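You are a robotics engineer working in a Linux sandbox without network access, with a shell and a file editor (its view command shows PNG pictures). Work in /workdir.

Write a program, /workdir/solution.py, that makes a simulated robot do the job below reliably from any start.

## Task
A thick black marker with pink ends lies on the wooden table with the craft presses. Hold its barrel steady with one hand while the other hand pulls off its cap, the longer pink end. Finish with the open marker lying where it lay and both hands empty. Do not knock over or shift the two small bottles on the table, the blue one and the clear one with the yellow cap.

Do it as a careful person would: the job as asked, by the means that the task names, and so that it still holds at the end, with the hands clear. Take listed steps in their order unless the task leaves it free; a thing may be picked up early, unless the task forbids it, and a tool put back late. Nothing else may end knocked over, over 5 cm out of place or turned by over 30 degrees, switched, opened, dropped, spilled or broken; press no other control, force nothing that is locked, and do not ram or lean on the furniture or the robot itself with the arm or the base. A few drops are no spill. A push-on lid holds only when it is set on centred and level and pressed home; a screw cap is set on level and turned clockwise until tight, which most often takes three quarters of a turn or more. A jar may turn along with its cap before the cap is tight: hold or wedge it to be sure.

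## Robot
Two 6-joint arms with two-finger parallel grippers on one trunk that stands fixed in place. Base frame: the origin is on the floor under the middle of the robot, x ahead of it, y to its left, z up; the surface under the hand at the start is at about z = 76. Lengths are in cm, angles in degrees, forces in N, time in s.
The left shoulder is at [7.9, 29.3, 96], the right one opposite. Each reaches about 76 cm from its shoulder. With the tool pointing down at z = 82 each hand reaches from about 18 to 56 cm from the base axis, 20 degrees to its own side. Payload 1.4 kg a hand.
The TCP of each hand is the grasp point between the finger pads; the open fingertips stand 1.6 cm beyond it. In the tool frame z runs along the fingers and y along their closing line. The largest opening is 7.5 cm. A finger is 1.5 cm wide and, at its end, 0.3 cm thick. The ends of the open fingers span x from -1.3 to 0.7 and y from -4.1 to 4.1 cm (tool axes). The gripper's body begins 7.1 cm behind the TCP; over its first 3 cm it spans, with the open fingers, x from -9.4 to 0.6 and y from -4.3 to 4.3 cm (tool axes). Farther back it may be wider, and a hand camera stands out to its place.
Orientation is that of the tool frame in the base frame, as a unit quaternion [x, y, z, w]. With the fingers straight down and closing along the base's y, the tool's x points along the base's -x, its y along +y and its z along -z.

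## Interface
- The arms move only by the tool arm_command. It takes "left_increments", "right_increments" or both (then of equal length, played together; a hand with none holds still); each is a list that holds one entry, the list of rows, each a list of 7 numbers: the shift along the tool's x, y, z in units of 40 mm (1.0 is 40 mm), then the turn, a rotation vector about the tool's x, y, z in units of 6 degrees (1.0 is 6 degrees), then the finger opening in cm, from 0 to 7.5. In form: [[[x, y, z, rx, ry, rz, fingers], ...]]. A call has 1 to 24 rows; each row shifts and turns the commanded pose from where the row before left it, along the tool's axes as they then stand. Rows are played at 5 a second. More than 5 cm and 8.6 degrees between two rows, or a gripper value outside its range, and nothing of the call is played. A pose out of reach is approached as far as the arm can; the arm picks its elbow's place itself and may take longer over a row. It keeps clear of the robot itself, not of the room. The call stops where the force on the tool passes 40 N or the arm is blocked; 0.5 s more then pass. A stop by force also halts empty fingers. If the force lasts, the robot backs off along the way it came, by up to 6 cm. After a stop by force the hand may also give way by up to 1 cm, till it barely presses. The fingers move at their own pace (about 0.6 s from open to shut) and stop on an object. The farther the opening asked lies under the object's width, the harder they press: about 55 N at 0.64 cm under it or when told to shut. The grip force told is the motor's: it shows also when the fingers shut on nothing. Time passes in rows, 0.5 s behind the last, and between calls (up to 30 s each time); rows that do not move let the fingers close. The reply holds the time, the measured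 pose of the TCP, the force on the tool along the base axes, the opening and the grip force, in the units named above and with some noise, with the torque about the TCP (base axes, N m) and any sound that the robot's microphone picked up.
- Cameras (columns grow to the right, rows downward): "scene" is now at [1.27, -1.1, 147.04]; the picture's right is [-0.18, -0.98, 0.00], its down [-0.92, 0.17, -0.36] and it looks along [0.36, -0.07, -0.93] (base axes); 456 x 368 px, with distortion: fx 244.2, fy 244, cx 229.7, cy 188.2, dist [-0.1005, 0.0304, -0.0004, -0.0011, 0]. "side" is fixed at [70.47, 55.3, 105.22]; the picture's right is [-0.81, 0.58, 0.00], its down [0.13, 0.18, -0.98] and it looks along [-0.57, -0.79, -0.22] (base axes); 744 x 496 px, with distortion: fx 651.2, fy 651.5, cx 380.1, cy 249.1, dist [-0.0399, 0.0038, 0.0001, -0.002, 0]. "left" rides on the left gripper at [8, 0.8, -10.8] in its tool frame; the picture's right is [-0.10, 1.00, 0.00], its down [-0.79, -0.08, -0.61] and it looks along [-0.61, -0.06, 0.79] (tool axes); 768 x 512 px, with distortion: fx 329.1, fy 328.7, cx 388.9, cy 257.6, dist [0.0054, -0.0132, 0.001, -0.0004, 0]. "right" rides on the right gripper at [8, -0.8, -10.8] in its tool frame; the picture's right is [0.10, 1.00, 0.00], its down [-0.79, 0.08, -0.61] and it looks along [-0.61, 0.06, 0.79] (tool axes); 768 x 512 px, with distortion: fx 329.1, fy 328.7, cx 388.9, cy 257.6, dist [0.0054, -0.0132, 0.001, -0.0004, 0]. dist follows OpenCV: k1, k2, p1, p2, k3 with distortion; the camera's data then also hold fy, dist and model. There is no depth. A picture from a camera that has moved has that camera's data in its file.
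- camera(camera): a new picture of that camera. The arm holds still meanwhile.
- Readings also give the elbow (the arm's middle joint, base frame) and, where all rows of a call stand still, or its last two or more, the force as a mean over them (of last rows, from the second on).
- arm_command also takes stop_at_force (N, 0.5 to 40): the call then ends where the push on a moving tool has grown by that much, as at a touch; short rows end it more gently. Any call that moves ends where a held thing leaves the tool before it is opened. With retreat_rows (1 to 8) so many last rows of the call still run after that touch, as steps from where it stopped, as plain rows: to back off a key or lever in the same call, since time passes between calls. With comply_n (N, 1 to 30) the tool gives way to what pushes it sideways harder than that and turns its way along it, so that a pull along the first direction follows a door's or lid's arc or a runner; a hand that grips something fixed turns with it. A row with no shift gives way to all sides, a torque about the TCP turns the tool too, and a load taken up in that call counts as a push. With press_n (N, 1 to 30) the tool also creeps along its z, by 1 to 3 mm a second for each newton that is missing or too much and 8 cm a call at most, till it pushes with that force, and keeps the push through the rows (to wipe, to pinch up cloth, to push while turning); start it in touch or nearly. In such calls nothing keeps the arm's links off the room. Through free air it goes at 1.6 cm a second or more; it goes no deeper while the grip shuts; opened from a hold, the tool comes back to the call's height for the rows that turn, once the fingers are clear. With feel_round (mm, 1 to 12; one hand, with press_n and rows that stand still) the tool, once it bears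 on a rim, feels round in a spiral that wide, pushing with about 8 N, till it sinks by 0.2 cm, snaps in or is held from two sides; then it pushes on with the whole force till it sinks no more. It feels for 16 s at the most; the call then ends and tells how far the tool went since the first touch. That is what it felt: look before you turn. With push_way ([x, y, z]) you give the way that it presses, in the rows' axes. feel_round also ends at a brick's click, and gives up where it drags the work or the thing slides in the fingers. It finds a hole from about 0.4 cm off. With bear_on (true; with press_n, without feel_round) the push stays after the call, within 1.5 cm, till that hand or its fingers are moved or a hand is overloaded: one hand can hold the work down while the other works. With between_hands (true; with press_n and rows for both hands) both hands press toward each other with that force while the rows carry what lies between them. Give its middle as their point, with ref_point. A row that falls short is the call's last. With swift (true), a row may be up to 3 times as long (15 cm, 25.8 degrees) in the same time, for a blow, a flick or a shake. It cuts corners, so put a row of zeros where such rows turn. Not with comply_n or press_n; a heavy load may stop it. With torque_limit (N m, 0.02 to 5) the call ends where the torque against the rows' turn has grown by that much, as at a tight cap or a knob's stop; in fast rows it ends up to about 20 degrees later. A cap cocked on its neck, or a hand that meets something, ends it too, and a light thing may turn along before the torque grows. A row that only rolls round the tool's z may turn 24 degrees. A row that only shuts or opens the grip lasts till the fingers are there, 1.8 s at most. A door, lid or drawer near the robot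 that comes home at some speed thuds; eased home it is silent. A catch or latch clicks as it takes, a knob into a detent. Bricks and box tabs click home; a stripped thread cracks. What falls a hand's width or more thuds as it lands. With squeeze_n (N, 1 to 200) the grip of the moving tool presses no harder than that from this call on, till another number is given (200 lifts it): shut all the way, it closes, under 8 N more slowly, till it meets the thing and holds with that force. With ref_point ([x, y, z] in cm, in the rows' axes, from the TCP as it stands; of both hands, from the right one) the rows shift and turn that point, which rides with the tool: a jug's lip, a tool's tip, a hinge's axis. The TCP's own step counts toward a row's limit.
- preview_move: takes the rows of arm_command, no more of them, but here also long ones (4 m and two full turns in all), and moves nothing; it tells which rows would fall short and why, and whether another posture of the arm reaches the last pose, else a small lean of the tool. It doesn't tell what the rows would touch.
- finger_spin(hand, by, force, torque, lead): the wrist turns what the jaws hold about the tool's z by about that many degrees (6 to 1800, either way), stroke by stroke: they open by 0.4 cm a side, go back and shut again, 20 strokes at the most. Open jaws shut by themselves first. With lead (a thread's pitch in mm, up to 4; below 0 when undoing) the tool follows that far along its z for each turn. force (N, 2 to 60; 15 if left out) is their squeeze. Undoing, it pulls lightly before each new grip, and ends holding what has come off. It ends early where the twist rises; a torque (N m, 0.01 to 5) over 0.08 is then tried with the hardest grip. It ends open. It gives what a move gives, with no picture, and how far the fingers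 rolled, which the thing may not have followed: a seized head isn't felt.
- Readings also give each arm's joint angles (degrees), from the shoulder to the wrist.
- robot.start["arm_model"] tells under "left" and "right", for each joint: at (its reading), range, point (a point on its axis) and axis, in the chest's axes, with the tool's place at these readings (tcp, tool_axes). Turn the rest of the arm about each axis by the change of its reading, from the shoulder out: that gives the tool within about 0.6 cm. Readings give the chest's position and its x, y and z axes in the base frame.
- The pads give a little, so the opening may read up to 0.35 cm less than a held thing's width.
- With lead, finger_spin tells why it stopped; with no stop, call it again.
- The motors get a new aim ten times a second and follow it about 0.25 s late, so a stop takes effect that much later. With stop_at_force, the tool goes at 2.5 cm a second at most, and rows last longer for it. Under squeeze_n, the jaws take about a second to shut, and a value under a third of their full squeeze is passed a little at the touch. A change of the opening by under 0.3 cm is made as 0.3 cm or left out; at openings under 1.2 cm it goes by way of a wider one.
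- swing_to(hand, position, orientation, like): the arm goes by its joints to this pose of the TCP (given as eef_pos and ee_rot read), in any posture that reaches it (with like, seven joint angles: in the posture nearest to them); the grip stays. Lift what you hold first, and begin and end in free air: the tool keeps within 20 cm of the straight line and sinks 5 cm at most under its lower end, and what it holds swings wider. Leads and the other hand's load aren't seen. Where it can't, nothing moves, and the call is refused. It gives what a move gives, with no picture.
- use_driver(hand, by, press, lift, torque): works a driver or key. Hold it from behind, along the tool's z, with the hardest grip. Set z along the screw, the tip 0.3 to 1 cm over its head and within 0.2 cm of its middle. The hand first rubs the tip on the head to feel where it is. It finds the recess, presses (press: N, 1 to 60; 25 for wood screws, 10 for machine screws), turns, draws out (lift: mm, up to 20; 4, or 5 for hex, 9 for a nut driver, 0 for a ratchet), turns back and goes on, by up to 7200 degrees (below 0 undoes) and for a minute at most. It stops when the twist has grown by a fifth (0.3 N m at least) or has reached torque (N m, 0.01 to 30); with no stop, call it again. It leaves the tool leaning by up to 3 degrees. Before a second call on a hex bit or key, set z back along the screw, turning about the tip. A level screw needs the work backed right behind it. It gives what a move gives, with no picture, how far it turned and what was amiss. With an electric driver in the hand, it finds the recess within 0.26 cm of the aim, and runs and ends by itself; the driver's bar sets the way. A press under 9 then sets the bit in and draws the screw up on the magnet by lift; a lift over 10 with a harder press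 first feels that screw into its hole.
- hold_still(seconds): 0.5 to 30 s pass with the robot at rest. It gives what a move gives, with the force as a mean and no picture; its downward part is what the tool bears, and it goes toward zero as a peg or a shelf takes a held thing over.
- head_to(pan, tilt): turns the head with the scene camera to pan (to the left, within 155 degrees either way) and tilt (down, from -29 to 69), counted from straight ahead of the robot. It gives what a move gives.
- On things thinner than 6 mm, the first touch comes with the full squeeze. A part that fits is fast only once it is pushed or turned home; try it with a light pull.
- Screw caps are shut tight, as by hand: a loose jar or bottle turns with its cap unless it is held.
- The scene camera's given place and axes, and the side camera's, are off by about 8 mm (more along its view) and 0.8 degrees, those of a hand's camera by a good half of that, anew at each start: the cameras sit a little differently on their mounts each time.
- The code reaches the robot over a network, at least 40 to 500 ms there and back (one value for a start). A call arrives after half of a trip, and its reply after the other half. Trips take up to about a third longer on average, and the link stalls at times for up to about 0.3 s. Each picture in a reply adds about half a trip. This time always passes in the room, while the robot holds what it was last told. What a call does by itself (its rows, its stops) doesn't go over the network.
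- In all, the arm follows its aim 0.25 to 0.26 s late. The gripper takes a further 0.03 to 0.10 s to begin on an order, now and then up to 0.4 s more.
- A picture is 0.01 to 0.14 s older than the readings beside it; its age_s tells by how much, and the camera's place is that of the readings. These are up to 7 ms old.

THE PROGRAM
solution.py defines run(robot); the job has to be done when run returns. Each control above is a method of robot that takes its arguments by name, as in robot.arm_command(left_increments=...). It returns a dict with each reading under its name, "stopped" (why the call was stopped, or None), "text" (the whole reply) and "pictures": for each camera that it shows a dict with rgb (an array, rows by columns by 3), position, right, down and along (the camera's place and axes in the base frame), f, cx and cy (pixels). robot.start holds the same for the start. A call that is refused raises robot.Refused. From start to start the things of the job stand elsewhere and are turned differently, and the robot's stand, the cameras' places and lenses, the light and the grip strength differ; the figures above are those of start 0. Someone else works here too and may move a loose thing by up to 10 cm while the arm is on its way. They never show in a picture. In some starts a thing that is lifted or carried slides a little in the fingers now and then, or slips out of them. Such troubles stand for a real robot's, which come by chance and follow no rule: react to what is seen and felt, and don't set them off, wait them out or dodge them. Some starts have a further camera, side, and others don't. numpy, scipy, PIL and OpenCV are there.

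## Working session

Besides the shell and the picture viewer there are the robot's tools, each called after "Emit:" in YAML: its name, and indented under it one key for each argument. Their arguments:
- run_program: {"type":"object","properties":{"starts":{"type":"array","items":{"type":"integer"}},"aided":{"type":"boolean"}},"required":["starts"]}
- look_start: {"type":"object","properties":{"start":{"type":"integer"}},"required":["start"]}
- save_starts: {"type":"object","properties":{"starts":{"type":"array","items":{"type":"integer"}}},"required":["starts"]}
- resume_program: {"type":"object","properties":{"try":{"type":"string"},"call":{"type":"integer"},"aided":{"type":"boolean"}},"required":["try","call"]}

Start 0 reads:
clock: 0.0
left_eef_pos: [34.85, 18.58, 93.65]
left_ee_rot: [0.001, 1.0, 0.0, 0.002]
left_ft_force: [-0.8, 0.4, 1.0]
left_wrist_torque: [0.0, -0.04, -0.02]
left_finger_gap: 7.5
left_gripper_force: 0.1
left_joint angles: [19.0, 17.8, 0.0, 93.8, 68.2, 90.1, 18.9]
left_elbow: [15.49, 26.71, 121.11]
right_eef_pos: [30.5, -13.55, 101.35]
right_ee_rot: [-0.001, 1.0, -0.002, 0.002]
right_ft_force: [-0.6, -1.4, 0.8]
right_wrist_torque: [-0.01, -0.02, -0.05]
right_finger_gap: 7.5
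right_gripper_force: 0.0
right_joint angles: [29.8, 13.8, 0.0, 81.4, 84.7, 90.3, 29.7]
right_elbow: [13.22, -25.9, 121.59]
chest position: [-0.0, 0.01, 96.02]
chest axes: [[1.0, -0.0004, 0.0], [0.0004, 1.0, 0.0], [0.0, 0.0, 1.0]]
head pan, tilt: [-10.6, 68.8]
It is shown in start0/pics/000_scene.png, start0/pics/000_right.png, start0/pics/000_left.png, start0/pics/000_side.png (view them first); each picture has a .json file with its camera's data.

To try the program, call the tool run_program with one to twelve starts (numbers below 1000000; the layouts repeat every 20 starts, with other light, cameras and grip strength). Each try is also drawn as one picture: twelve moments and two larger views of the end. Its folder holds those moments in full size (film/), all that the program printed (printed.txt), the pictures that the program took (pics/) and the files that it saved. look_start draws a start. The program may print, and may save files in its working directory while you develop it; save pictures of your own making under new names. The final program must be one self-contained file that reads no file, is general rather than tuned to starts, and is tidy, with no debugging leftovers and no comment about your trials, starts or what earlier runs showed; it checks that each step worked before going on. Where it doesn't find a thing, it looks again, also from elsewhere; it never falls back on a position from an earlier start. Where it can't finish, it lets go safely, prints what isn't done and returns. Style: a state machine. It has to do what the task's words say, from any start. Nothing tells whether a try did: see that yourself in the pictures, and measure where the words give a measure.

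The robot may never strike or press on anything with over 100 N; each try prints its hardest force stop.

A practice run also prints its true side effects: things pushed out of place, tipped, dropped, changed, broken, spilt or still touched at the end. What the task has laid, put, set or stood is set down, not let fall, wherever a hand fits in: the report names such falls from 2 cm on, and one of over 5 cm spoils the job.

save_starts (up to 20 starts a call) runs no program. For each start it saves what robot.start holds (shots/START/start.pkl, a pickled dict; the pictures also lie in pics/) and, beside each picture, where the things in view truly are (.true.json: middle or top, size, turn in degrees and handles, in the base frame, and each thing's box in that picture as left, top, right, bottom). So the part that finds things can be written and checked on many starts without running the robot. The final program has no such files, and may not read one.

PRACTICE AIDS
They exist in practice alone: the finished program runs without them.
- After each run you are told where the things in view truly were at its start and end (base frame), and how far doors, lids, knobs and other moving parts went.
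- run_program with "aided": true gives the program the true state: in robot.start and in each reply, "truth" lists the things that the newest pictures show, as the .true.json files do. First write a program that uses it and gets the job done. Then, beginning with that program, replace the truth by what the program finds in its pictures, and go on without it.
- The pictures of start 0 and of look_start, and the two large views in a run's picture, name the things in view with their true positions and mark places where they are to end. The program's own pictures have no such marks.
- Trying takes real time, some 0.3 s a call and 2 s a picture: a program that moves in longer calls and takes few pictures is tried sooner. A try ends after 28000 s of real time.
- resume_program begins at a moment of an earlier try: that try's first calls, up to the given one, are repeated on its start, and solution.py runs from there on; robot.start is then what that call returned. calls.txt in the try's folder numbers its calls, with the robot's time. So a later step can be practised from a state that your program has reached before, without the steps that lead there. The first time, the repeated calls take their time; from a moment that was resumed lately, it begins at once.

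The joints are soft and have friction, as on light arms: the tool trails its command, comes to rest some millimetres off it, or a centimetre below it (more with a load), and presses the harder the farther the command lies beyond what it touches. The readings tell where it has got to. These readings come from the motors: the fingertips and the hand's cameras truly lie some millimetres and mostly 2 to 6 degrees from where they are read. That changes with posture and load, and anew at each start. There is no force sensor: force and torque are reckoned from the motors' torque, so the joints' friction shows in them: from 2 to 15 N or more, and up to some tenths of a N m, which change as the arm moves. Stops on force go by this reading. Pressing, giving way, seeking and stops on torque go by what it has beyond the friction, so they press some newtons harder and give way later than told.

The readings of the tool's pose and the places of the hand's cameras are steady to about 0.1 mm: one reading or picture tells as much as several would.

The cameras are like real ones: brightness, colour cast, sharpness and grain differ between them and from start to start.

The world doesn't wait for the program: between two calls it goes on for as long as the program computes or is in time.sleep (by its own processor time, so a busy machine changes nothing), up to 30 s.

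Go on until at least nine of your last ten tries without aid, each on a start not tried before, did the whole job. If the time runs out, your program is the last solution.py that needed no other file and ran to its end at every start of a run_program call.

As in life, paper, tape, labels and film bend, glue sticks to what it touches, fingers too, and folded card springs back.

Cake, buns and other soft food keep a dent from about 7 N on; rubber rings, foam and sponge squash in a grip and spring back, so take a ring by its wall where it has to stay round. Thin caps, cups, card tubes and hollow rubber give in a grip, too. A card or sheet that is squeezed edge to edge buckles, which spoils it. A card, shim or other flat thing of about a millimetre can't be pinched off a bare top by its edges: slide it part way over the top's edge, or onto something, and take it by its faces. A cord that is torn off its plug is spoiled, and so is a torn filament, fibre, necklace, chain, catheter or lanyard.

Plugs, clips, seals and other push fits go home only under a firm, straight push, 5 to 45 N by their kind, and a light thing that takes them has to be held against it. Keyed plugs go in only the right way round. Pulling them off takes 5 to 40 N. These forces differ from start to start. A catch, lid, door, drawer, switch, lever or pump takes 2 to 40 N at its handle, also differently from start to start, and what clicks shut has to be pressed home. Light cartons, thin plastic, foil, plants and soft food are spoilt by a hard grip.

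```bash
cd /workdir; ls -laR . | head -60; for f in start0/pics/*.json; do echo $f; cat $f; echo; done; nproc; free -g; python3 -c "import numpy, scipy, cv2, PIL; print(numpy.__version__, scipy.__version__, cv2.__version__, PIL.__version__)"; python3 --version
```

```text
.:
total 16
drwxr-xr-x  4 agent agent 4096 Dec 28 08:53 .
drwxr-xr-x 22 root  root  4096 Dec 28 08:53 ..
drwxr-xr-x  2 agent agent 4096 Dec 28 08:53 pics
drwxr-xr-x  3 agent agent 4096 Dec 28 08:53 start0

./pics:
total 8
drwxr-xr-x 2 agent agent 4096 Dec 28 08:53 .
drwxr-xr-x 4 agent agent 4096 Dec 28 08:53 ..

./start0:
total 12
drwxr-xr-x 3 agent agent 4096 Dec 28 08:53 .
drwxr-xr-x 4 agent agent 4096 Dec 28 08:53 ..
drwxr-xr-x 2 agent agent 4096 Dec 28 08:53 pics

./start0/pics:
total 1900
drwxr-xr-x 2 agent agent   4096 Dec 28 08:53 .
drwxr-xr-x 3 agent agent   4096 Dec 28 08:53 ..
-rw-r--r-- 1 agent agent    275 Jan  1  1970 000_left.json
-rw-r--r-- 1 agent agent 476182 Jan  1  1970 000_left.png
-rw-r--r-- 1 agent agent    275 Jan  1  1970 000_right.json
-rw-r--r-- 1 agent agent 559717 Jan  1  1970 000_right.png
-rw-r--r-- 1 agent agent    274 Jan  1  1970 000_scene.json
-rw-r--r-- 1 agent agent 271870 Jan  1  1970 000_scene.png
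-rw-r--r-- 1 agent agent    273 Jan  1  1970 000_side.json
-rw-r--r-- 1 agent agent 602409 Jan  1  1970 000_side.png
start0/pics/000_left.json
{"position": [26.72, 19.42, 104.32], "right": [0.1006, 0.9949, -0.0004], "down": [0.7839, -0.079, 0.6158], "along": [0.6126, -0.0622, -0.7879], "f": 329.1, "cx": 388.9, "cy": 257.6, "fy": 328.7, "dist": [0.0054, -0.0132, 0.001, -0.0004, 0], "model": "radial", "age_s": 0.092}
start0/pics/000_right.json
{"position": [22.55, -14.23, 112.05], "right": [-0.0983, 0.9951, -0.0053], "down": [0.7844, 0.0807, 0.615], "along": [0.6124, 0.0563, -0.7885], "f": 329.1, "cx": 388.9, "cy": 257.6, "fy": 328.7, "dist": [0.0054, -0.0132, 0.001, -0.0004, 0], "model": "radial", "age_s": 0.093}
start0/pics/000_scene.json
{"position": [1.27, -1.1, 147.04], "right": [-0.1842, -0.9829, 0.0], "down": [-0.9161, 0.1716, -0.3624], "along": [0.3562, -0.0667, -0.932], "f": 244.2, "cx": 229.7, "cy": 188.2, "fy": 244.0, "dist": [-0.1005, 0.0304, -0.0004, -0.0011, 0], "model": "radial", "age_s": 0.085}
start0/pics/000_side.json
{"position": [70.47, 55.3, 105.22], "right": [-0.8113, 0.5847, 0.0], "down": [0.1284, 0.1781, -0.9756], "along": [-0.5704, -0.7915, -0.2196], "f": 651.2, "cx": 380.1, "cy": 249.1, "fy": 651.5, "dist": [-0.0399, 0.0038, 0.0001, -0.002, 0], "model": "radial", "age_s": 0.101}
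2
               total        used        free      shared  buff/cache   available
Mem:               3           0           3           0           0           3
Swap:              0           0           0
2.3.5 1.16.1 4.12.0 12.3.0
Python 3.13.15
```

View /workdir/start0/pics/000_scene.png

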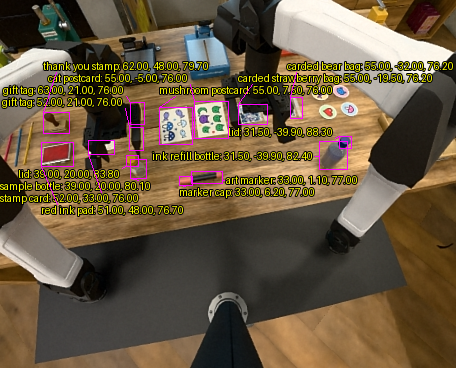

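View /workdir/start0/pics/000_right.png

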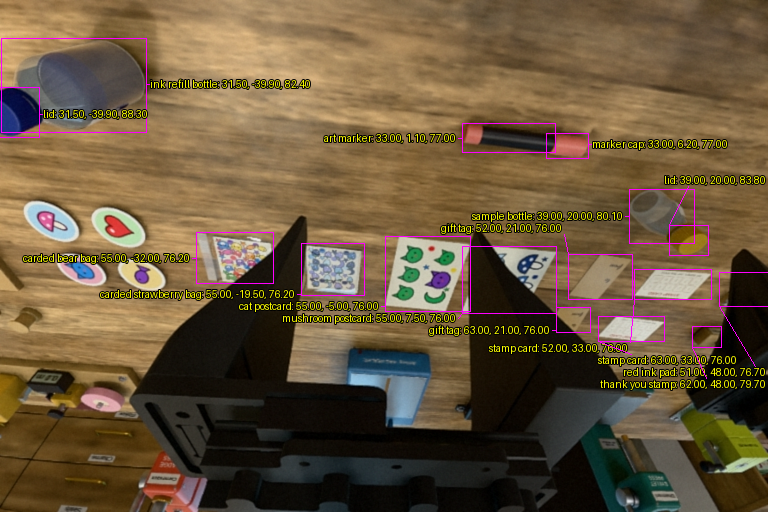

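View /workdir/start0/pics/000_left.png

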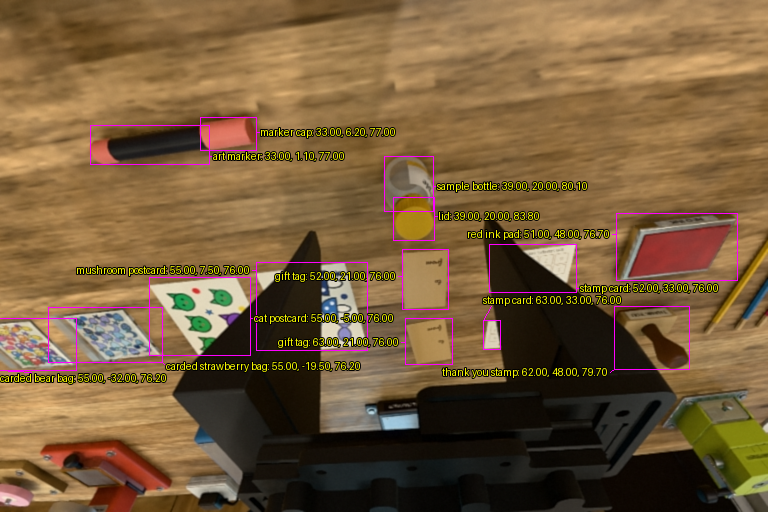

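View /workdir/start0/pics/000_side.png

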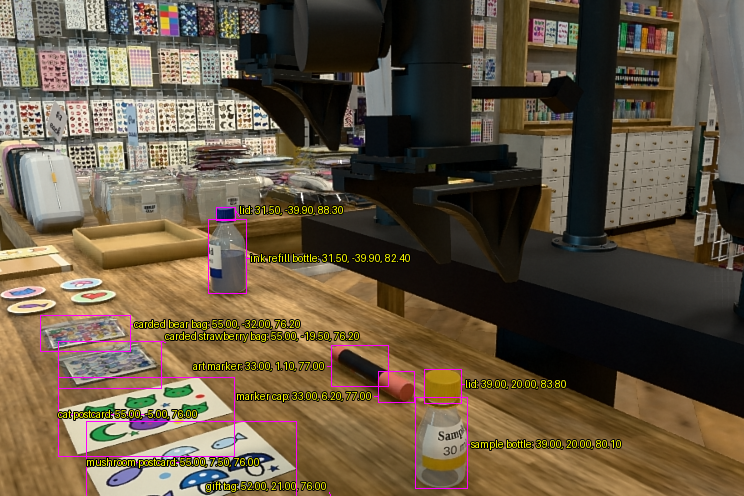

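Emit:
save_starts:
  starts: [0,1,2,3,4,5,6,7,8,9,10,11,12,13,14,15,16,17,18,19]

```text
shots/0: start.pkl, pics/000_scene.true.json, pics/000_right.true.json, pics/000_left.true.json, pics/000_side.true.json
shots/1: start.pkl, pics/000_scene.true.json, pics/000_right.true.json, pics/000_left.true.json, pics/000_side.true.json
shots/2: start.pkl, pics/000_scene.true.json, pics/000_right.true.json, pics/000_left.true.json, pics/000_side.true.json
shots/3: start.pkl, pics/000_scene.true.json, pics/000_right.true.json, pics/000_left.true.json, pics/000_side.true.json
shots/4: start.pkl, pics/000_scene.true.json, pics/000_right.true.json, pics/000_left.true.json, pics/000_side.true.json
shots/5: start.pkl, pics/000_scene.true.json, pics/000_right.true.json, pics/000_left.true.json, pics/000_side.true.json
shots/6: start.pkl, pics/000_scene.true.json, pics/000_right.true.json, pics/000_left.true.json, pics/000_side.true.json
shots/7: start.pkl, pics/000_scene.true.json, pics/000_right.true.json, pics/000_left.true.json, pics/000_side.true.json
shots/8: start.pkl, pics/000_scene.true.json, pics/000_right.true.json, pics/000_left.true.json, pics/000_side.true.json
shots/9: start.pkl, pics/000_scene.true.json, pics/000_right.true.json, pics/000_left.true.json, pics/000_side.true.json
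shots/10: start.pkl, pics/000_scene.true.json, pics/000_right.true.json, pics/000_left.true.json, pics/000_side.true.json
shots/11: start.pkl, pics/000_scene.true.json, pics/000_right.true.json, pics/000_left.true.json, pics/000_side.true.json
shots/12: start.pkl, pics/000_scene.true.json, pics/000_right.true.json, pics/000_left.true.json, pics/000_side.true.json
shots/13: start.pkl, pics/000_scene.true.json, pics/000_right.true.json, pics/000_left.true.json, pics/000_side.true.json
shots/14: start.pkl, pics/000_scene.true.json, pics/000_right.true.json, pics/000_left.true.json, pics/000_side.true.json
shots/15: start.pkl, pics/000_scene.true.json, pics/000_right.true.json, pics/000_left.true.json, pics/000_side.true.json
shots/16: start.pkl, pics/000_scene.true.json, pics/000_right.true.json, pics/000_left.true.json, pics/000_side.true.json
shots/17: start.pkl, pics/000_scene.true.json, pics/000_right.true.json, pics/000_left.true.json, pics/000_side.true.json
shots/18: start.pkl, pics/000_scene.true.json, pics/000_right.true.json, pics/000_left.true.json, pics/000_side.true.json
shots/19: start.pkl, pics/000_scene.true.json, pics/000_right.true.json, pics/000_left.true.json, pics/000_side.true.json
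```

```bash
cd /workdir; ls -la shots/0 shots/0/pics; cat shots/0/pics/000_scene.true.json; echo; python3 -c "
import pickle
s=pickle.load(open('shots/0/start.pkl','rb'))
for k,v in s.items():
    if k=='pictures':
        for c,p in v.items(): print(c,{a:(b.shape if a=='rgb' else b) for a,b in p.items()})
    else: print(repr(k),':',v)
"
```

```text
shots/0:
total 3896
drwxr-xr-x  3 agent agent    4096 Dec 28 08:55 .
drwxr-xr-x 22 agent agent    4096 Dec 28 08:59 ..
drwxr-xr-x  2 agent agent    4096 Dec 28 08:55 pics
-rw-r--r--  1 agent agent 3975356 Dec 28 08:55 start.pkl

shots/0/pics:
total 1908
drwxr-xr-x 2 agent agent   4096 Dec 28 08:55 .
drwxr-xr-x 3 agent agent   4096 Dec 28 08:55 ..
-rw-r--r-- 1 agent agent    275 Jan  1  1970 000_left.json
-rw-r--r-- 1 agent agent 478517 Jan  1  1970 000_left.png
-rw-r--r-- 1 agent agent   2576 Jan  1  1970 000_left.true.json
-rw-r--r-- 1 agent agent    275 Jan  1  1970 000_right.json
-rw-r--r-- 1 agent agent 568050 Jan  1  1970 000_right.png
-rw-r--r-- 1 agent agent   2632 Jan  1  1970 000_right.true.json
-rw-r--r-- 1 agent agent    274 Jan  1  1970 000_scene.json
-rw-r--r-- 1 agent agent 260525 Jan  1  1970 000_scene.png
-rw-r--r-- 1 agent agent   2602 Jan  1  1970 000_scene.true.json
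-rw-r--r-- 1 agent agent    273 Jan  1  1970 000_side.json
-rw-r--r-- 1 agent agent 598193 Jan  1  1970 000_side.png
-rw-r--r-- 1 agent agent   2488 Jan  1  1970 000_side.true.json
{"time_s": 0.0, "things": [{"name": "art marker", "centre": [33.0, 1.1, 77.0], "size": [2.0, 2.0, 12.2], "yaw": 180.0, "tilt": 90, "foot_top_z": [76.0, 78.0], "box": [191, 171, 222, 183]}, {"name": "ink refill bottle", "centre": [31.5, -39.9, 82.4], "size": [5.6, 5.6, 12.8], "yaw": 53.0, "tilt": 0, "foot_top_z": [76.0, 88.8], "box": [319, 141, 347, 169]}, {"name": "sample bottle", "centre": [39.0, 20.0, 80.1], "size": [4.0, 4.0, 8.3], "yaw": 180.0, "tilt": 0, "foot_top_z": [76.0, 84.3], "box": [130, 159, 146, 178]}, {"name": "lid", "centre": [39.0, 20.0, 83.8], "size": [2.8, 2.8, 1.6], "yaw": 180.0, "tilt": 0, "foot_top_z": [83.0, 84.6], "box": [126, 155, 138, 166]}, {"name": "marker cap", "centre": [33.0, 6.2, 77.0], "size": [2.1, 2.1, 3.6], "yaw": 180.0, "tilt": 90, "foot_top_z": [76.0, 78.1], "box": [179, 176, 192, 185]}, {"name": "gift tag", "centre": [52.0, 21.0, 76.0], "size": [5.0, 8.5, 0.1], "yaw": -94.0, "tilt": 0, "foot_top_z": [76.0, 76.1], "box": [129, 127, 143, 150]}, {"name": "stamp card", "centre": [52.0, 33.0, 76.0], "size": [9.0, 5.5, 0.1], "yaw": -89.0, "tilt": 0, "foot_top_z": [76.0, 76.1], "box": [88, 140, 114, 154]}, {"name": "mushroom postcard", "centre": [55.0, 7.5, 76.0], "size": [14.0, 10.0, 0.1], "yaw": -180.0, "tilt": 0, "foot_top_z": [76.0, 76.1], "box": [159, 107, 192, 144]}, {"name": "lid", "centre": [31.5, -39.9, 88.3], "size": [2.8, 2.8, 1.6], "yaw": 53.0, "tilt": 0, "foot_top_z": [87.5, 89.1], "box": [339, 136, 351, 148]}, {"name": "gift tag", "centre": [63.0, 21.0, 76.0], "size": [5.0, 8.5, 0.1], "yaw": -85.0, "tilt": 0, "foot_top_z": [76.0, 76.1], "box": [130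, 102, 144, 124]}, {"name": "carded strawberry bag", "centre": [55.0, -19.5, 76.2], "size": [10.0, 9.0, 0.4], "yaw": -91.0, "tilt": 0, "foot_top_z": [76.0, 76.4], "box": [238, 104, 267, 124]}, {"name": "cat postcard", "centre": [55.0, -5.0, 76.0], "size": [14.0, 10.0, 0.1], "yaw": 179.0, "tilt": 0, "foot_top_z": [76.0, 76.1], "box": [194, 101, 228, 138]}, {"name": "stamp card", "centre": [63.0, 33.0, 76.0], "size": [9.0, 5.5, 0.1], "yaw": -93.0, "tilt": 0, "foot_top_z": [76.0, 76.1]}, {"name": "red ink pad", "centre": [51.0, 48.0, 76.7], "size": [10.0, 7.0, 1.4], "yaw": -90.0, "tilt": 0, "foot_top_z": [76.0, 77.3], "box": [41, 142, 73, 166]}, {"name": "carded bear bag", "centre": [55.0, -32.0, 76.2], "size": [10.0, 9.0, 0.4], "yaw": -92.0, "tilt": 0, "foot_top_z": [76.0, 76.4], "box": [290, 97, 302, 118]}, {"name": "thank you stamp", "centre": [62.0, 48.0, 79.7], "size": [6.2, 3.2, 7.4], "yaw": -90.0, "tilt": 0, "foot_top_z": [76.0, 83.4], "box": [43, 112, 69, 133]}]}
'stopped' : None
'text' : clock: 0.0
left_eef_pos: [34.85, 18.58, 93.65]
left_ee_rot: [0.001, 1.0, 0.0, 0.002]
left_ft_force: [-0.8, 0.4, 1.0]
left_wrist_torque: [0.0, -0.04, -0.02]
left_finger_gap: 7.5
left_gripper_force: 0.1
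left_joint angles: [19.0, 17.8, 0.0, 93.8, 68.2, 90.1, 18.9]
left_elbow: [15.49, 26.71, 121.11]
right_eef_pos: [30.5, -13.55, 101.35]
right_ee_rot: [-0.001, 1.0, -0.002, 0.002]
right_ft_force: [-0.6, -1.4, 0.8]
right_wrist_torque: [-0.01, -0.02, -0.05]
right_finger_gap: 7.5
right_gripper_force: 0.0
right_joint angles: [29.8, 13.8, 0.0, 81.4, 84.7, 90.3, 29.7]
right_elbow: [13.22, -25.9, 121.59]
chest position: [-0.0, 0.01, 96.02]
chest axes: [[1.0, -0.0004, 0.0], [0.0004, 1.0, 0.0], [0.0, 0.0, 1.0]]
head pan, tilt: [-10.6, 68.8]
'clock' : 0.0
'left_eef_pos' : [34.85, 18.58, 93.65]
'left_ee_rot' : [0.001, 1.0, 0.0, 0.002]
'left_ft_force' : [-0.8, 0.4, 1.0]
'left_wrist_torque' : [0.0, -0.04, -0.02]
'left_finger_gap' : 7.5
'left_gripper_force' : 0.1
'left_joint angles' : [19.0, 17.8, 0.0, 93.8, 68.2, 90.1, 18.9]
'left_elbow' : [15.49, 26.71, 121.11]
'right_eef_pos' : [30.5, -13.55, 101.35]
'right_ee_rot' : [-0.001, 1.0, -0.002, 0.002]
'right_ft_force' : [-0.6, -1.4, 0.8]
'right_wrist_torque' : [-0.01, -0.02, -0.05]
'right_finger_gap' : 7.5
'right_gripper_force' : 0.0
'right_joint angles' : [29.8, 13.8, 0.0, 81.4, 84.7, 90.3, 29.7]
'right_elbow' : [13.22, -25.9, 121.59]
'chest position' : [-0.0, 0.01, 96.02]
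'chest axes' : [[1.0, -0.0004, 0.0], [0.0004, 1.0, 0.0], [0.0, 0.0, 1.0]]
'head pan, tilt' : [-10.6, 68.8]
scene {'position': array([  1.27,  -1.1 , 147.04]), 'right': array([-0.1842, -0.9829,  0.    ]), 'down': array([-0.9161,  0.1716, -0.3624]), 'along': array([ 0.3562, -0.0667, -0.932 ]), 'f': 244.2, 'cx': 229.7, 'cy': 188.2, 'fy': 244.0, 'dist': array([-0.1005,  0.0304, -0.0004, -0.0011,  0.    ]), 'model': 'radial', 'age_s': 0.085, 'rgb': (368, 456, 3)}
right {'position': array([ 22.55, -14.23, 112.05]), 'right': array([-0.0983,  0.9951, -0.0053]), 'down': array([0.7844, 0.0807, 0.615 ]), 'along': array([ 0.6124,  0.0563, -0.7885]), 'f': 329.1, 'cx': 388.9, 'cy': 257.6, 'fy': 328.7, 'dist': array([ 0.0054, -0.0132,  0.001 , -0.0004,  0.    ]), 'model': 'radial', 'age_s': 0.093, 'rgb': (512, 768, 3)}
left {'position': array([ 26.72,  19.42, 104.32]), 'right': array([ 1.006e-01,  9.949e-01, -4.000e-04]), 'down': array([ 0.7839, -0.079 ,  0.6158]), 'along': array([ 0.6126, -0.0622, -0.7879]), 'f': 329.1, 'cx': 388.9, 'cy': 257.6, 'fy': 328.7, 'dist': array([ 0.0054, -0.0132,  0.001 , -0.0004,  0.    ]), 'model': 'radial', 'age_s': 0.092, 'rgb': (512, 768, 3)}
side {'position': array([ 70.47,  55.3 , 105.22]), 'right': array([-0.8113,  0.5847,  0.    ]), 'down': array([ 0.1284,  0.1781, -0.9756]), 'along': array([-0.5704, -0.7915, -0.2196]), 'f': 651.2, 'cx': 380.1, 'cy': 249.1, 'fy': 651.5, 'dist': array([-0.0399,  0.0038,  0.0001, -0.002 ,  0.    ]), 'model': 'radial', 'age_s': 0.101, 'rgb': (496, 744, 3)}
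'arm_model' : {'left': {'at': [18.97, 17.77, 0.0, 93.83, 68.18, 90.08, 18.88], 'range': [[-148.0, 173.0], [-88.0, 118.0], [0.0, 0.0], [2.0, 175.0], [-88.0, 88.0], [2.0, 178.0], [-118.0, 118.0]], 'point': [[6.0, 30.0, -4.09], [7.89, 29.35, 0.0], [7.89, 29.35, 0.0], [15.51, 26.73, 25.14], [39.14, 18.61, 21.7], [42.9, 17.32, 14.32], [39.18, 18.6, 10.77]], 'axis': [[0.0, 0.0, -1.0], [0.325, 0.9457, 0.0], [0.0, 0.0, 0.0], [0.325, 0.9457, 0.0], [0.325, 0.9457, 0.0], [0.9457, -0.325, 0.0039], [-0.0041, -0.0001, 1.0]], 'slides': [False, False, False, False, False, False, False], 'tcp': [34.84, 18.61, -2.35], 'tool_axes': [[-1.0, 0.0016, -0.0041], [0.0016, 1.0, 0.0001], [0.0041, 0.0001, -1.0]]}, 'right': {'at': [29.82, 13.84, 0.0, 81.39, 84.72, 90.31, 29.67], 'range': [[-148.0, 173.0], [-88.0, 118.0], [0.0, 0.0], [2.0, 175.0], [-88.0, 88.0], [2.0, 178.0], [-118.0, 118.0]], 'point': [[6.0, -30.0, -4.09], [7.73, -29.0, 0.0], [7.73, -29.0, 0.0], [13.21, -25.86, 25.63], [34.86, -13.46, 29.38], [38.29, -11.49, 21.98], [34.87, -13.47, 18.45]], 'axis': [[0.0, 0.0, 1.0], [-0.4973, 0.8676, 0.0], [0.0, 0.0, 0.0], [-0.4973, 0.8676, 0.0], [-0.4973, 0.8676, 0.0], [-0.8676, -0.4973, -0.001], [0.0035, -0.0042, -1.0]], 'slides': [False, False, False, False, False, False, False], 'tcp': [30.52, -13.54, 5.33], 'tool_axes': [[-1.0, -0.0026, -0.0035], [-0.0026, 1.0, -0.0042], [0.0035, -0.0042, -1.0]]}}
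```

```bash
cd /workdir; python3 -c "
import pickle, json, glob
for i in range(20):
    s=pickle.load(open(f'shots/{i}/start.pkl','rb'))
    th={}
    for f in glob.glob(f'shots/{i}/pics/*.true.json'):
        for t in json.load(open(f))['things']:
            th[(t['name'],tuple(t['centre']))]=t
    print('---',i,list(s['pictures']),s['left_eef_pos'],s['left_ee_rot'],s['right_eef_pos'],s['right_ee_rot'],s['head pan, tilt'], s['chest position'])
    for (n,c),t in sorted(th.items()):
        if n in('art marker','marker cap','sample bottle','ink refill bottle'): print('   ',n,c,t['size'],t['yaw'],t['tilt'],t['foot_top_z'])
    print('      others:',[(n,c[:2]) for (n,c),t in sorted(th.items()) if n not in('art marker','marker cap','sample bottle','ink refill bottle','lid') and c[0]<50])
"
python3 -c "
from PIL import Image
for cam,(w,h) in dict(scene=(456,368)).items():
    W=Image.new('RGB',(w*4,h*3))
    for i in range(12):
        W.paste(Image.open(f'/workdir/shots/{i}/pics/000_{cam}.png').resize((w,h)),((i%4)*w,(i//4)*h))
    W.save(f'/tmp/m_{cam}.png')
"
```

```text
--- 0 ['scene', 'right', 'left', 'side'] [34.85, 18.58, 93.65] [0.001, 1.0, 0.0, 0.002] [30.5, -13.55, 101.35] [-0.001, 1.0, -0.002, 0.002] [-10.6, 68.8] [-0.0, 0.01, 96.02]
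    art marker (33.0, 1.1, 77.0) [2.0, 2.0, 12.2] 180.0 90 [76.0, 78.0]
    ink refill bottle (31.5, -39.9, 82.4) [5.6, 5.6, 12.8] 53.0 0 [76.0, 88.8]
    marker cap (33.0, 6.2, 77.0) [2.1, 2.1, 3.6] 180.0 90 [76.0, 78.1]
    sample bottle (39.0, 20.0, 80.1) [4.0, 4.0, 8.3] 180.0 0 [76.0, 84.3]
      others: []
--- 1 ['scene', 'right', 'left', 'side'] [30.46, 13.78, 100.86] [0.002, 1.0, 0.001, 0.004] [31.05, -12.02, 96.08] [0.0, 1.0, 0.002, -0.003] [-3.1, 67.0] [-0.02, -0.0, 96.02]
    art marker (33.0, 1.1, 77.0) [2.0, 2.0, 12.2] 180.0 90 [76.0, 78.0]
    ink refill bottle (36.2, -21.5, 82.4) [5.6, 5.6, 12.8] 93.0 0 [76.0, 88.8]
    marker cap (33.0, 6.2, 77.0) [2.1, 2.1, 3.6] 180.0 90 [76.0, 78.1]
    sample bottle (39.0, 20.0, 80.1) [4.0, 4.0, 8.3] 180.0 0 [76.0, 84.3]
      others: []
--- 2 ['scene', 'right', 'left', 'side'] [31.78, 10.06, 98.05] [0.0, 1.0, -0.005, 0.0] [30.78, -13.11, 101.33] [-0.002, 1.0, -0.002, 0.003] [-2.0, 66.7] [-0.01, -0.01, 96.01]
    art marker (33.0, 1.1, 77.0) [2.0, 2.0, 12.2] 180.0 90 [76.0, 78.0]
    ink refill bottle (36.4, -26.4, 82.4) [5.6, 5.6, 12.8] 101.0 0 [76.0, 88.8]
    marker cap (33.0, 6.2, 77.0) [2.1, 2.1, 3.6] 180.0 90 [76.0, 78.1]
    sample bottle (39.0, 20.0, 80.1) [4.0, 4.0, 8.3] 180.0 0 [76.0, 84.3]
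      others: []
--- 3 ['scene', 'right', 'left', 'side'] [34.97, 18.53, 93.65] [0.001, 1.0, 0.003, 0.004] [29.82, -14.88, 100.0] [0.0, 1.0, 0.003, 0.0] [-6.1, 66.0] [0.01, -0.0, 96.0]
    art marker (38.0, 1.1, 77.0) [2.0, 2.0, 12.2] 180.0 90 [76.0, 78.0]
    ink refill bottle (45.7, -41.4, 82.4) [5.6, 5.6, 12.8] 154.0 0 [76.0, 88.8]
    marker cap (38.0, 6.2, 77.0) [2.1, 2.1, 3.6] 180.0 90 [76.0, 78.1]
    sample bottle (44.0, 20.0, 80.1) [4.0, 4.0, 8.3] 180.0 0 [76.0, 84.3]
      others: []
--- 4 ['scene', 'right', 'left', 'side'] [30.44, 13.84, 96.38] [0.002, 1.0, 0.0, 0.004] [37.0, -13.91, 93.59] [0.0, 1.0, 0.005, 0.003] [-8.8, 65.8] [0.02, -0.0, 96.01]
    art marker (33.0, 1.1, 77.0) [2.0, 2.0, 12.2] 180.0 90 [76.0, 78.0]
    ink refill bottle (33.3, -25.0, 82.4) [5.6, 5.6, 12.8] 117.0 0 [76.0, 88.8]
    marker cap (33.0, 6.2, 77.0) [2.1, 2.1, 3.6] 180.0 90 [76.0, 78.1]
    sample bottle (39.0, 20.0, 80.1) [4.0, 4.0, 8.3] 180.0 0 [76.0, 84.3]
      others: []
--- 5 ['scene', 'right', 'left', 'side'] [25.64, 8.98, 99.62] [0.002, 1.0, -0.005, -0.002] [33.62, -20.6, 93.61] [0.001, 1.0, 0.003, 0.001] [-13.1, 63.2] [0.0, -0.01, 95.99]
    art marker (38.0, -3.9, 77.0) [2.0, 2.0, 12.2] 180.0 90 [76.0, 78.0]
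    ink refill bottle (42.7, -32.0, 82.4) [5.6, 5.6, 12.8] -107.0 0 [76.0, 88.8]
    marker cap (38.0, 1.2, 77.0) [2.1, 2.1, 3.6] 180.0 90 [76.0, 78.1]
    sample bottle (44.0, 15.0, 80.1) [4.0, 4.0, 8.3] 180.0 0 [76.0, 84.3]
      others: []
--- 6 ['scene', 'right', 'left', 'side'] [31.05, 12.6, 98.34] [0.001, 1.0, 0.003, 0.003] [35.03, -18.0, 93.64] [0.0, 1.0, 0.004, 0.0] [2.8, 55.2] [0.02, 0.01, 96.0]
    art marker (33.0, 1.1, 77.0) [2.0, 2.0, 12.2] 180.0 90 [76.0, 78.0]
    ink refill bottle (39.9, -16.3, 82.4) [5.6, 5.6, 12.8] -174.0 0 [76.0, 88.8]
    marker cap (33.0, 6.2, 77.0) [2.1, 2.1, 3.6] 180.0 90 [76.0, 78.1]
    sample bottle (39.0, 20.0, 80.1) [4.0, 4.0, 8.3] 180.0 0 [76.0, 84.3]
      others: []
--- 7 ['scene', 'right', 'left', 'side'] [35.38, 17.51, 93.6] [0.0, 1.0, -0.003, 0.001] [25.65, -9.57, 101.24] [0.0, 1.0, 0.0, 0.004] [-23.2, 67.1] [-0.01, 0.01, 96.01]
    art marker (33.0, 1.1, 77.0) [2.0, 2.0, 12.2] 180.0 90 [76.0, 78.0]
    ink refill bottle (31.9, -31.7, 82.4) [5.6, 5.6, 12.8] -27.0 0 [76.0, 88.8]
    marker cap (33.0, 6.2, 77.0) [2.1, 2.1, 3.6] 180.0 90 [76.0, 78.1]
    sample bottle (39.0, 20.0, 80.1) [4.0, 4.0, 8.3] 180.0 0 [76.0, 84.3]
      others: []
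--- 8 ['scene', 'right', 'left', 'side'] [29.92, 15.19, 96.93] [0.004, 1.0, 0.003, 0.0] [36.5, -14.95, 93.66] [0.0, 1.0, 0.005, 0.001] [-0.5, 61.7] [-0.0, -0.01, 96.0]
    art marker (33.0, 1.1, 77.0) [2.0, 2.0, 12.2] 180.0 90 [76.0, 78.0]
    ink refill bottle (43.0, -33.9, 82.4) [5.6, 5.6, 12.8] -38.0 0 [76.0, 88.8]
    marker cap (33.0, 6.2, 77.0) [2.1, 2.1, 3.6] 180.0 90 [76.0, 78.1]
    sample bottle (39.0, 20.0, 80.1) [4.0, 4.0, 8.3] 180.0 0 [76.0, 84.3]
      others: []
--- 9 ['scene', 'right', 'left', 'side'] [35.73, 15.96, 93.49] [0.002, 1.0, 0.0, -0.01] [31.6, -10.76, 93.69] [-0.001, 1.0, 0.005, 0.002] [-21.6, 64.3] [-0.02, 0.01, 96.01]
    art marker (33.0, 1.1, 77.0) [2.0, 2.0, 12.2] 180.0 90 [76.0, 78.0]
    ink refill bottle (37.6, -42.6, 82.4) [5.6, 5.6, 12.8] 111.0 0 [76.0, 88.8]
    marker cap (33.0, 6.2, 77.0) [2.1, 2.1, 3.6] 180.0 90 [76.0, 78.1]
    sample bottle (39.0, 20.0, 80.1) [4.0, 4.0, 8.3] 180.0 0 [76.0, 84.3]
      others: []
--- 10 ['scene', 'right', 'left', 'side'] [25.61, 8.85, 101.35] [0.002, 1.0, 0.002, -0.006] [29.62, -14.93, 101.23] [0.0, 1.0, -0.001, -0.007] [-7.1, 61.6] [0.0, 0.0, 95.99]
    art marker (38.0, 1.1, 77.0) [2.0, 2.0, 12.2] 180.0 90 [76.0, 78.0]
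    ink refill bottle (30.7, -25.2, 82.4) [5.6, 5.6, 12.8] -131.0 0 [76.0, 88.8]
    marker cap (38.0, 6.2, 77.0) [2.1, 2.1, 3.6] 180.0 90 [76.0, 78.1]
    sample bottle (44.0, 20.0, 80.1) [4.0, 4.0, 8.3] 180.0 0 [76.0, 84.3]
      others: []
--- 11 ['scene', 'right', 'left', 'side'] [36.63, 15.07, 93.69] [0.001, 1.0, 0.002, 0.005] [29.88, -14.78, 100.05] [0.0, 1.0, 0.003, 0.0] [-17.4, 58.2] [0.01, -0.0, 96.0]
    art marker (33.0, 1.1, 77.0) [2.0, 2.0, 12.2] 180.0 90 [76.0, 78.0]
    ink refill bottle (31.5, -37.0, 82.4) [5.6, 5.6, 12.8] 32.0 0 [76.0, 88.8]
    marker cap (33.0, 6.2, 77.0) [2.1, 2.1, 3.6] 180.0 90 [76.0, 78.1]
    sample bottle (39.0, 20.0, 80.1) [4.0, 4.0, 8.3] 180.0 0 [76.0, 84.3]
      others: []
--- 12 ['scene', 'right', 'left', 'side'] [33.02, 21.4, 97.24] [0.002, 1.0, -0.004, 0.0] [31.94, -9.85, 93.63] [-0.003, 1.0, -0.001, 0.003] [-9.1, 63.1] [0.01, 0.01, 96.0]
    art marker (33.0, 6.1, 77.0) [2.0, 2.0, 12.2] 180.0 90 [76.0, 78.0]
    ink refill bottle (36.7, -19.1, 82.4) [5.6, 5.6, 12.8] 137.0 0 [76.0, 88.8]
    marker cap (33.0, 11.2, 77.0) [2.1, 2.1, 3.6] 180.0 90 [76.0, 78.1]
    sample bottle (39.0, 25.0, 80.1) [4.0, 4.0, 8.3] 180.0 0 [76.0, 84.3]
      others: []
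--- 13 ['scene', 'right', 'left', 'side'] [31.45, 11.72, 99.29] [0.0, 1.0, 0.002, 0.003] [35.32, -17.43, 96.18] [-0.001, 1.0, 0.003, -0.001] [-7.3, 68.8] [-0.0, 0.0, 95.99]
    art marker (38.0, -3.9, 77.0) [2.0, 2.0, 12.2] 180.0 90 [76.0, 78.0]
    ink refill bottle (44.6, -30.2, 82.4) [5.6, 5.6, 12.8] -63.0 0 [76.0, 88.8]
    marker cap (38.0, 1.2, 77.0) [2.1, 2.1, 3.6] 180.0 90 [76.0, 78.1]
    sample bottle (44.0, 15.0, 80.1) [4.0, 4.0, 8.3] 180.0 0 [76.0, 84.3]
      others: []
--- 14 ['scene', 'right', 'left', 'side'] [35.2, 18.18, 93.68] [0.001, 1.0, 0.002, 0.004] [29.66, -15.33, 100.95] [0.001, 1.0, 0.004, 0.001] [-6.7, 63.0] [-0.0, -0.03, 95.99]
    art marker (33.0, 1.1, 77.0) [2.0, 2.0, 12.2] 180.0 90 [76.0, 78.0]
    ink refill bottle (36.9, -39.2, 82.4) [5.6, 5.6, 12.8] 74.0 0 [76.0, 88.8]
    marker cap (33.0, 6.2, 77.0) [2.1, 2.1, 3.6] 180.0 90 [76.0, 78.1]
    sample bottle (39.0, 20.0, 80.1) [4.0, 4.0, 8.3] 180.0 0 [76.0, 84.3]
      others: []
--- 15 ['scene', 'right', 'left', 'side'] [29.28, 15.88, 101.53] [0.0, 1.0, -0.003, -0.002] [31.46, -10.8, 93.66] [-0.001, 1.0, 0.005, 0.001] [-1.2, 61.0] [-0.01, 0.01, 95.99]
    art marker (38.0, 1.1, 77.0) [2.0, 2.0, 12.2] 180.0 90 [76.0, 78.0]
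    ink refill bottle (46.9, -21.5, 82.4) [5.6, 5.6, 12.8] 66.0 0 [76.0, 88.8]
    marker cap (38.0, 6.2, 77.0) [2.1, 2.1, 3.6] 180.0 90 [76.0, 78.1]
    sample bottle (44.0, 20.0, 80.1) [4.0, 4.0, 8.3] 180.0 0 [76.0, 84.3]
      others: []
--- 16 ['scene', 'right', 'left', 'side'] [30.65, 12.8, 100.02] [0.003, 1.0, -0.003, -0.002] [31.79, -10.62, 97.41] [-0.001, 1.0, -0.001, 0.005] [-18.6, 58.9] [0.01, -0.01, 96.02]
    art marker (33.0, 1.1, 77.0) [2.0, 2.0, 12.2] 180.0 90 [76.0, 78.0]
    ink refill bottle (39.2, -27.9, 82.4) [5.6, 5.6, 12.8] -137.0 0 [76.0, 88.8]
    marker cap (33.0, 6.2, 77.0) [2.1, 2.1, 3.6] 180.0 90 [76.0, 78.1]
    sample bottle (39.0, 20.0, 80.1) [4.0, 4.0, 8.3] 180.0 0 [76.0, 84.3]
      others: []
--- 17 ['scene', 'right', 'left', 'side'] [31.6, 11.22, 96.95] [0.0, 1.0, 0.0, 0.003] [29.9, -14.7, 100.6] [-0.001, 1.0, 0.004, 0.0] [-5.9, 54.5] [0.0, -0.01, 95.99]
    art marker (33.0, 1.1, 77.0) [2.0, 2.0, 12.2] 180.0 90 [76.0, 78.0]
    ink refill bottle (44.3, -24.2, 82.4) [5.6, 5.6, 12.8] 3.0 0 [76.0, 88.8]
    marker cap (33.0, 6.2, 77.0) [2.1, 2.1, 3.6] 180.0 90 [76.0, 78.1]
    sample bottle (39.0, 20.0, 80.1) [4.0, 4.0, 8.3] 180.0 0 [76.0, 84.3]
      others: []
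--- 18 ['scene', 'right', 'left', 'side'] [33.45, 21.18, 93.6] [0.0, 1.0, 0.002, 0.004] [32.64, -6.7, 93.68] [-0.002, 1.0, 0.001, 0.0] [2.0, 65.4] [-0.0, 0.0, 96.01]
    art marker (33.0, 6.1, 77.0) [2.0, 2.0, 12.2] 180.0 90 [76.0, 78.0]
    ink refill bottle (40.3, -18.5, 82.4) [5.6, 5.6, 12.8] -92.0 0 [76.0, 88.8]
    marker cap (33.0, 11.2, 77.0) [2.1, 2.1, 3.6] 180.0 90 [76.0, 78.1]
    sample bottle (39.0, 25.0, 80.1) [4.0, 4.0, 8.3] 180.0 0 [76.0, 84.3]
      others: []
--- 19 ['scene', 'right', 'left', 'side'] [35.4, 17.35, 95.96] [0.0, 1.0, -0.004, 0.0] [31.6, -10.38, 93.65] [-0.001, 1.0, 0.003, 0.0] [-20.9, 62.8] [0.02, 0.0, 96.01]
    art marker (38.0, 1.1, 77.0) [2.0, 2.0, 12.2] 180.0 90 [76.0, 78.0]
    ink refill bottle (44.8, -36.1, 82.4) [5.6, 5.6, 12.8] 138.0 0 [76.0, 88.8]
    marker cap (38.0, 6.2, 77.0) [2.1, 2.1, 3.6] 180.0 90 [76.0, 78.1]
    sample bottle (44.0, 20.0, 80.1) [4.0, 4.0, 8.3] 180.0 0 [76.0, 84.3]
      others: []
```

View /tmp/m_scene.png

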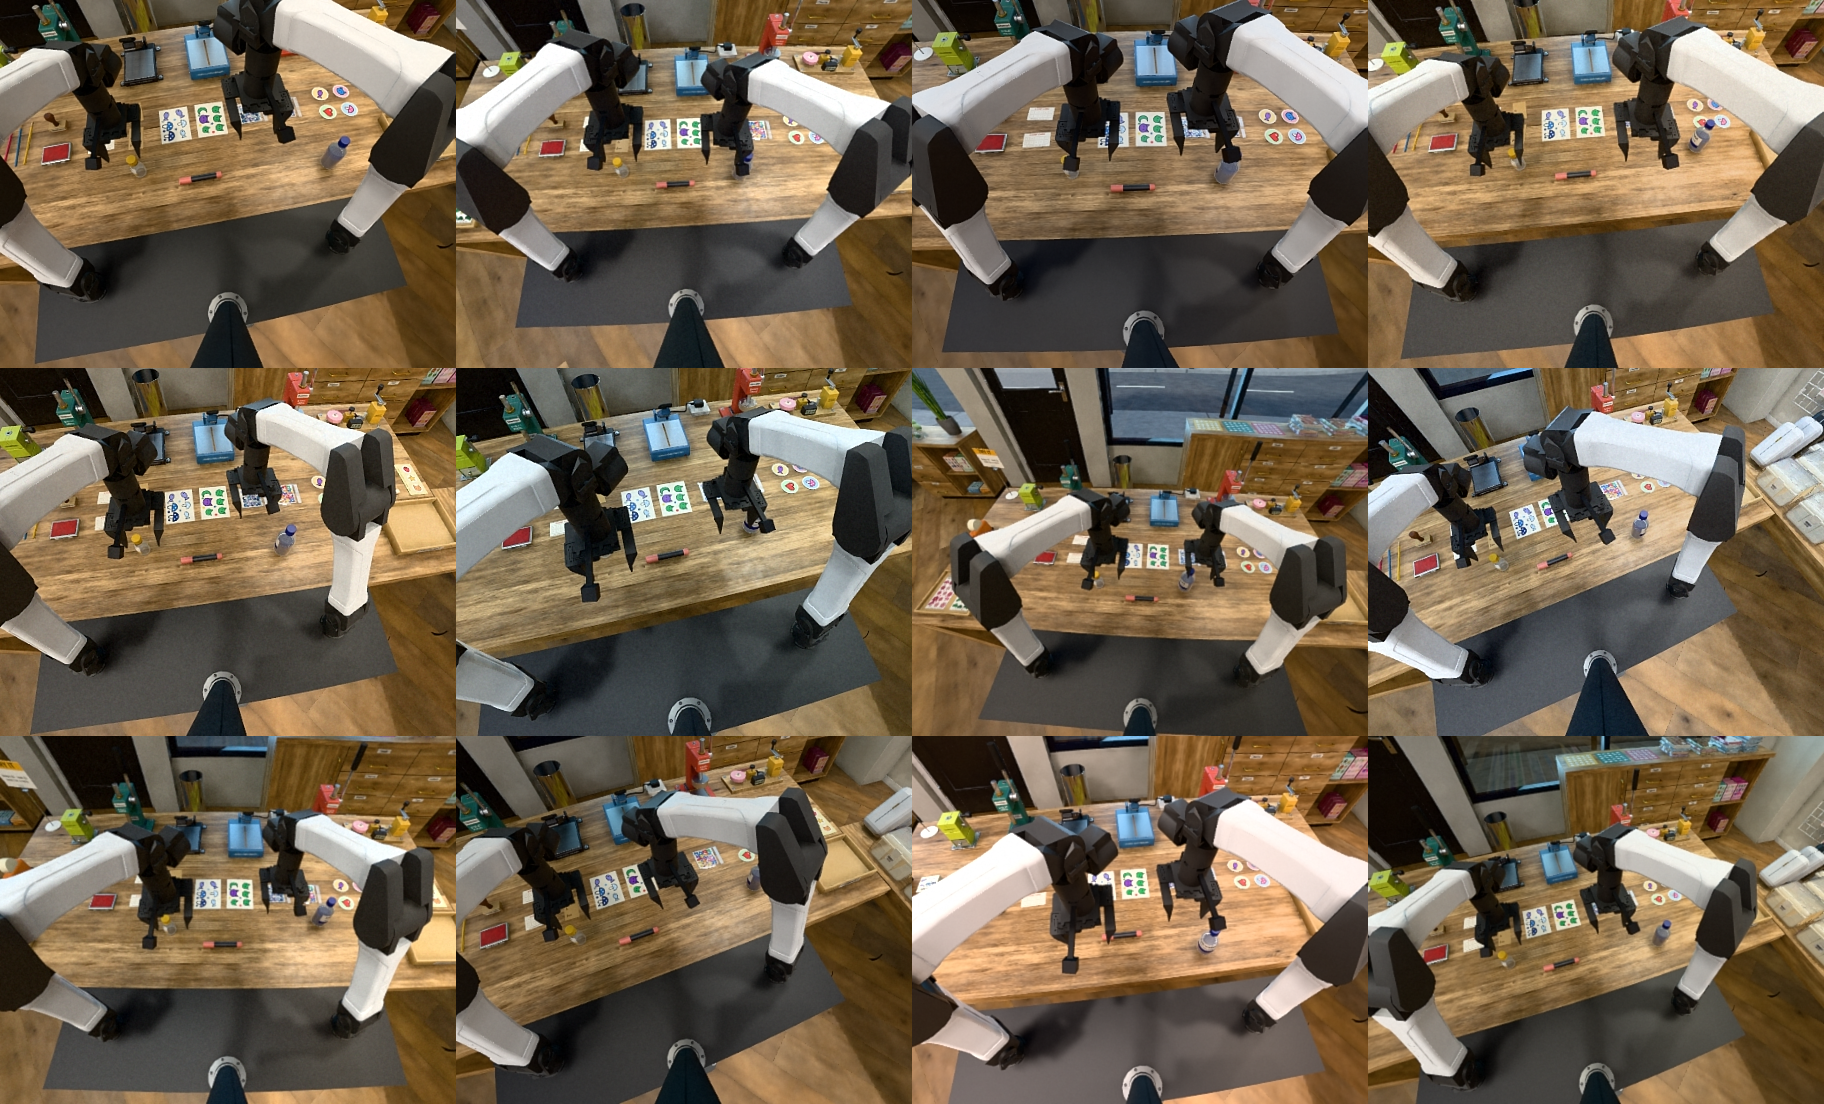

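```bash
cd /workdir; python3 -c "
from PIL import Image
for cam,(w,h) in dict(left=(576,384),right=(576,384),side=(576,384)).items():
    W=Image.new('RGB',(w*3,h*3))
    for i in range(9):
        W.paste(Image.open(f'/workdir/shots/{i+1}/pics/000_{cam}.png').resize((w,h)),((i%3)*w,(i//3)*h))
    W.save(f'/tmp/m_{cam}.png')
"
```

```text
(no output)
```

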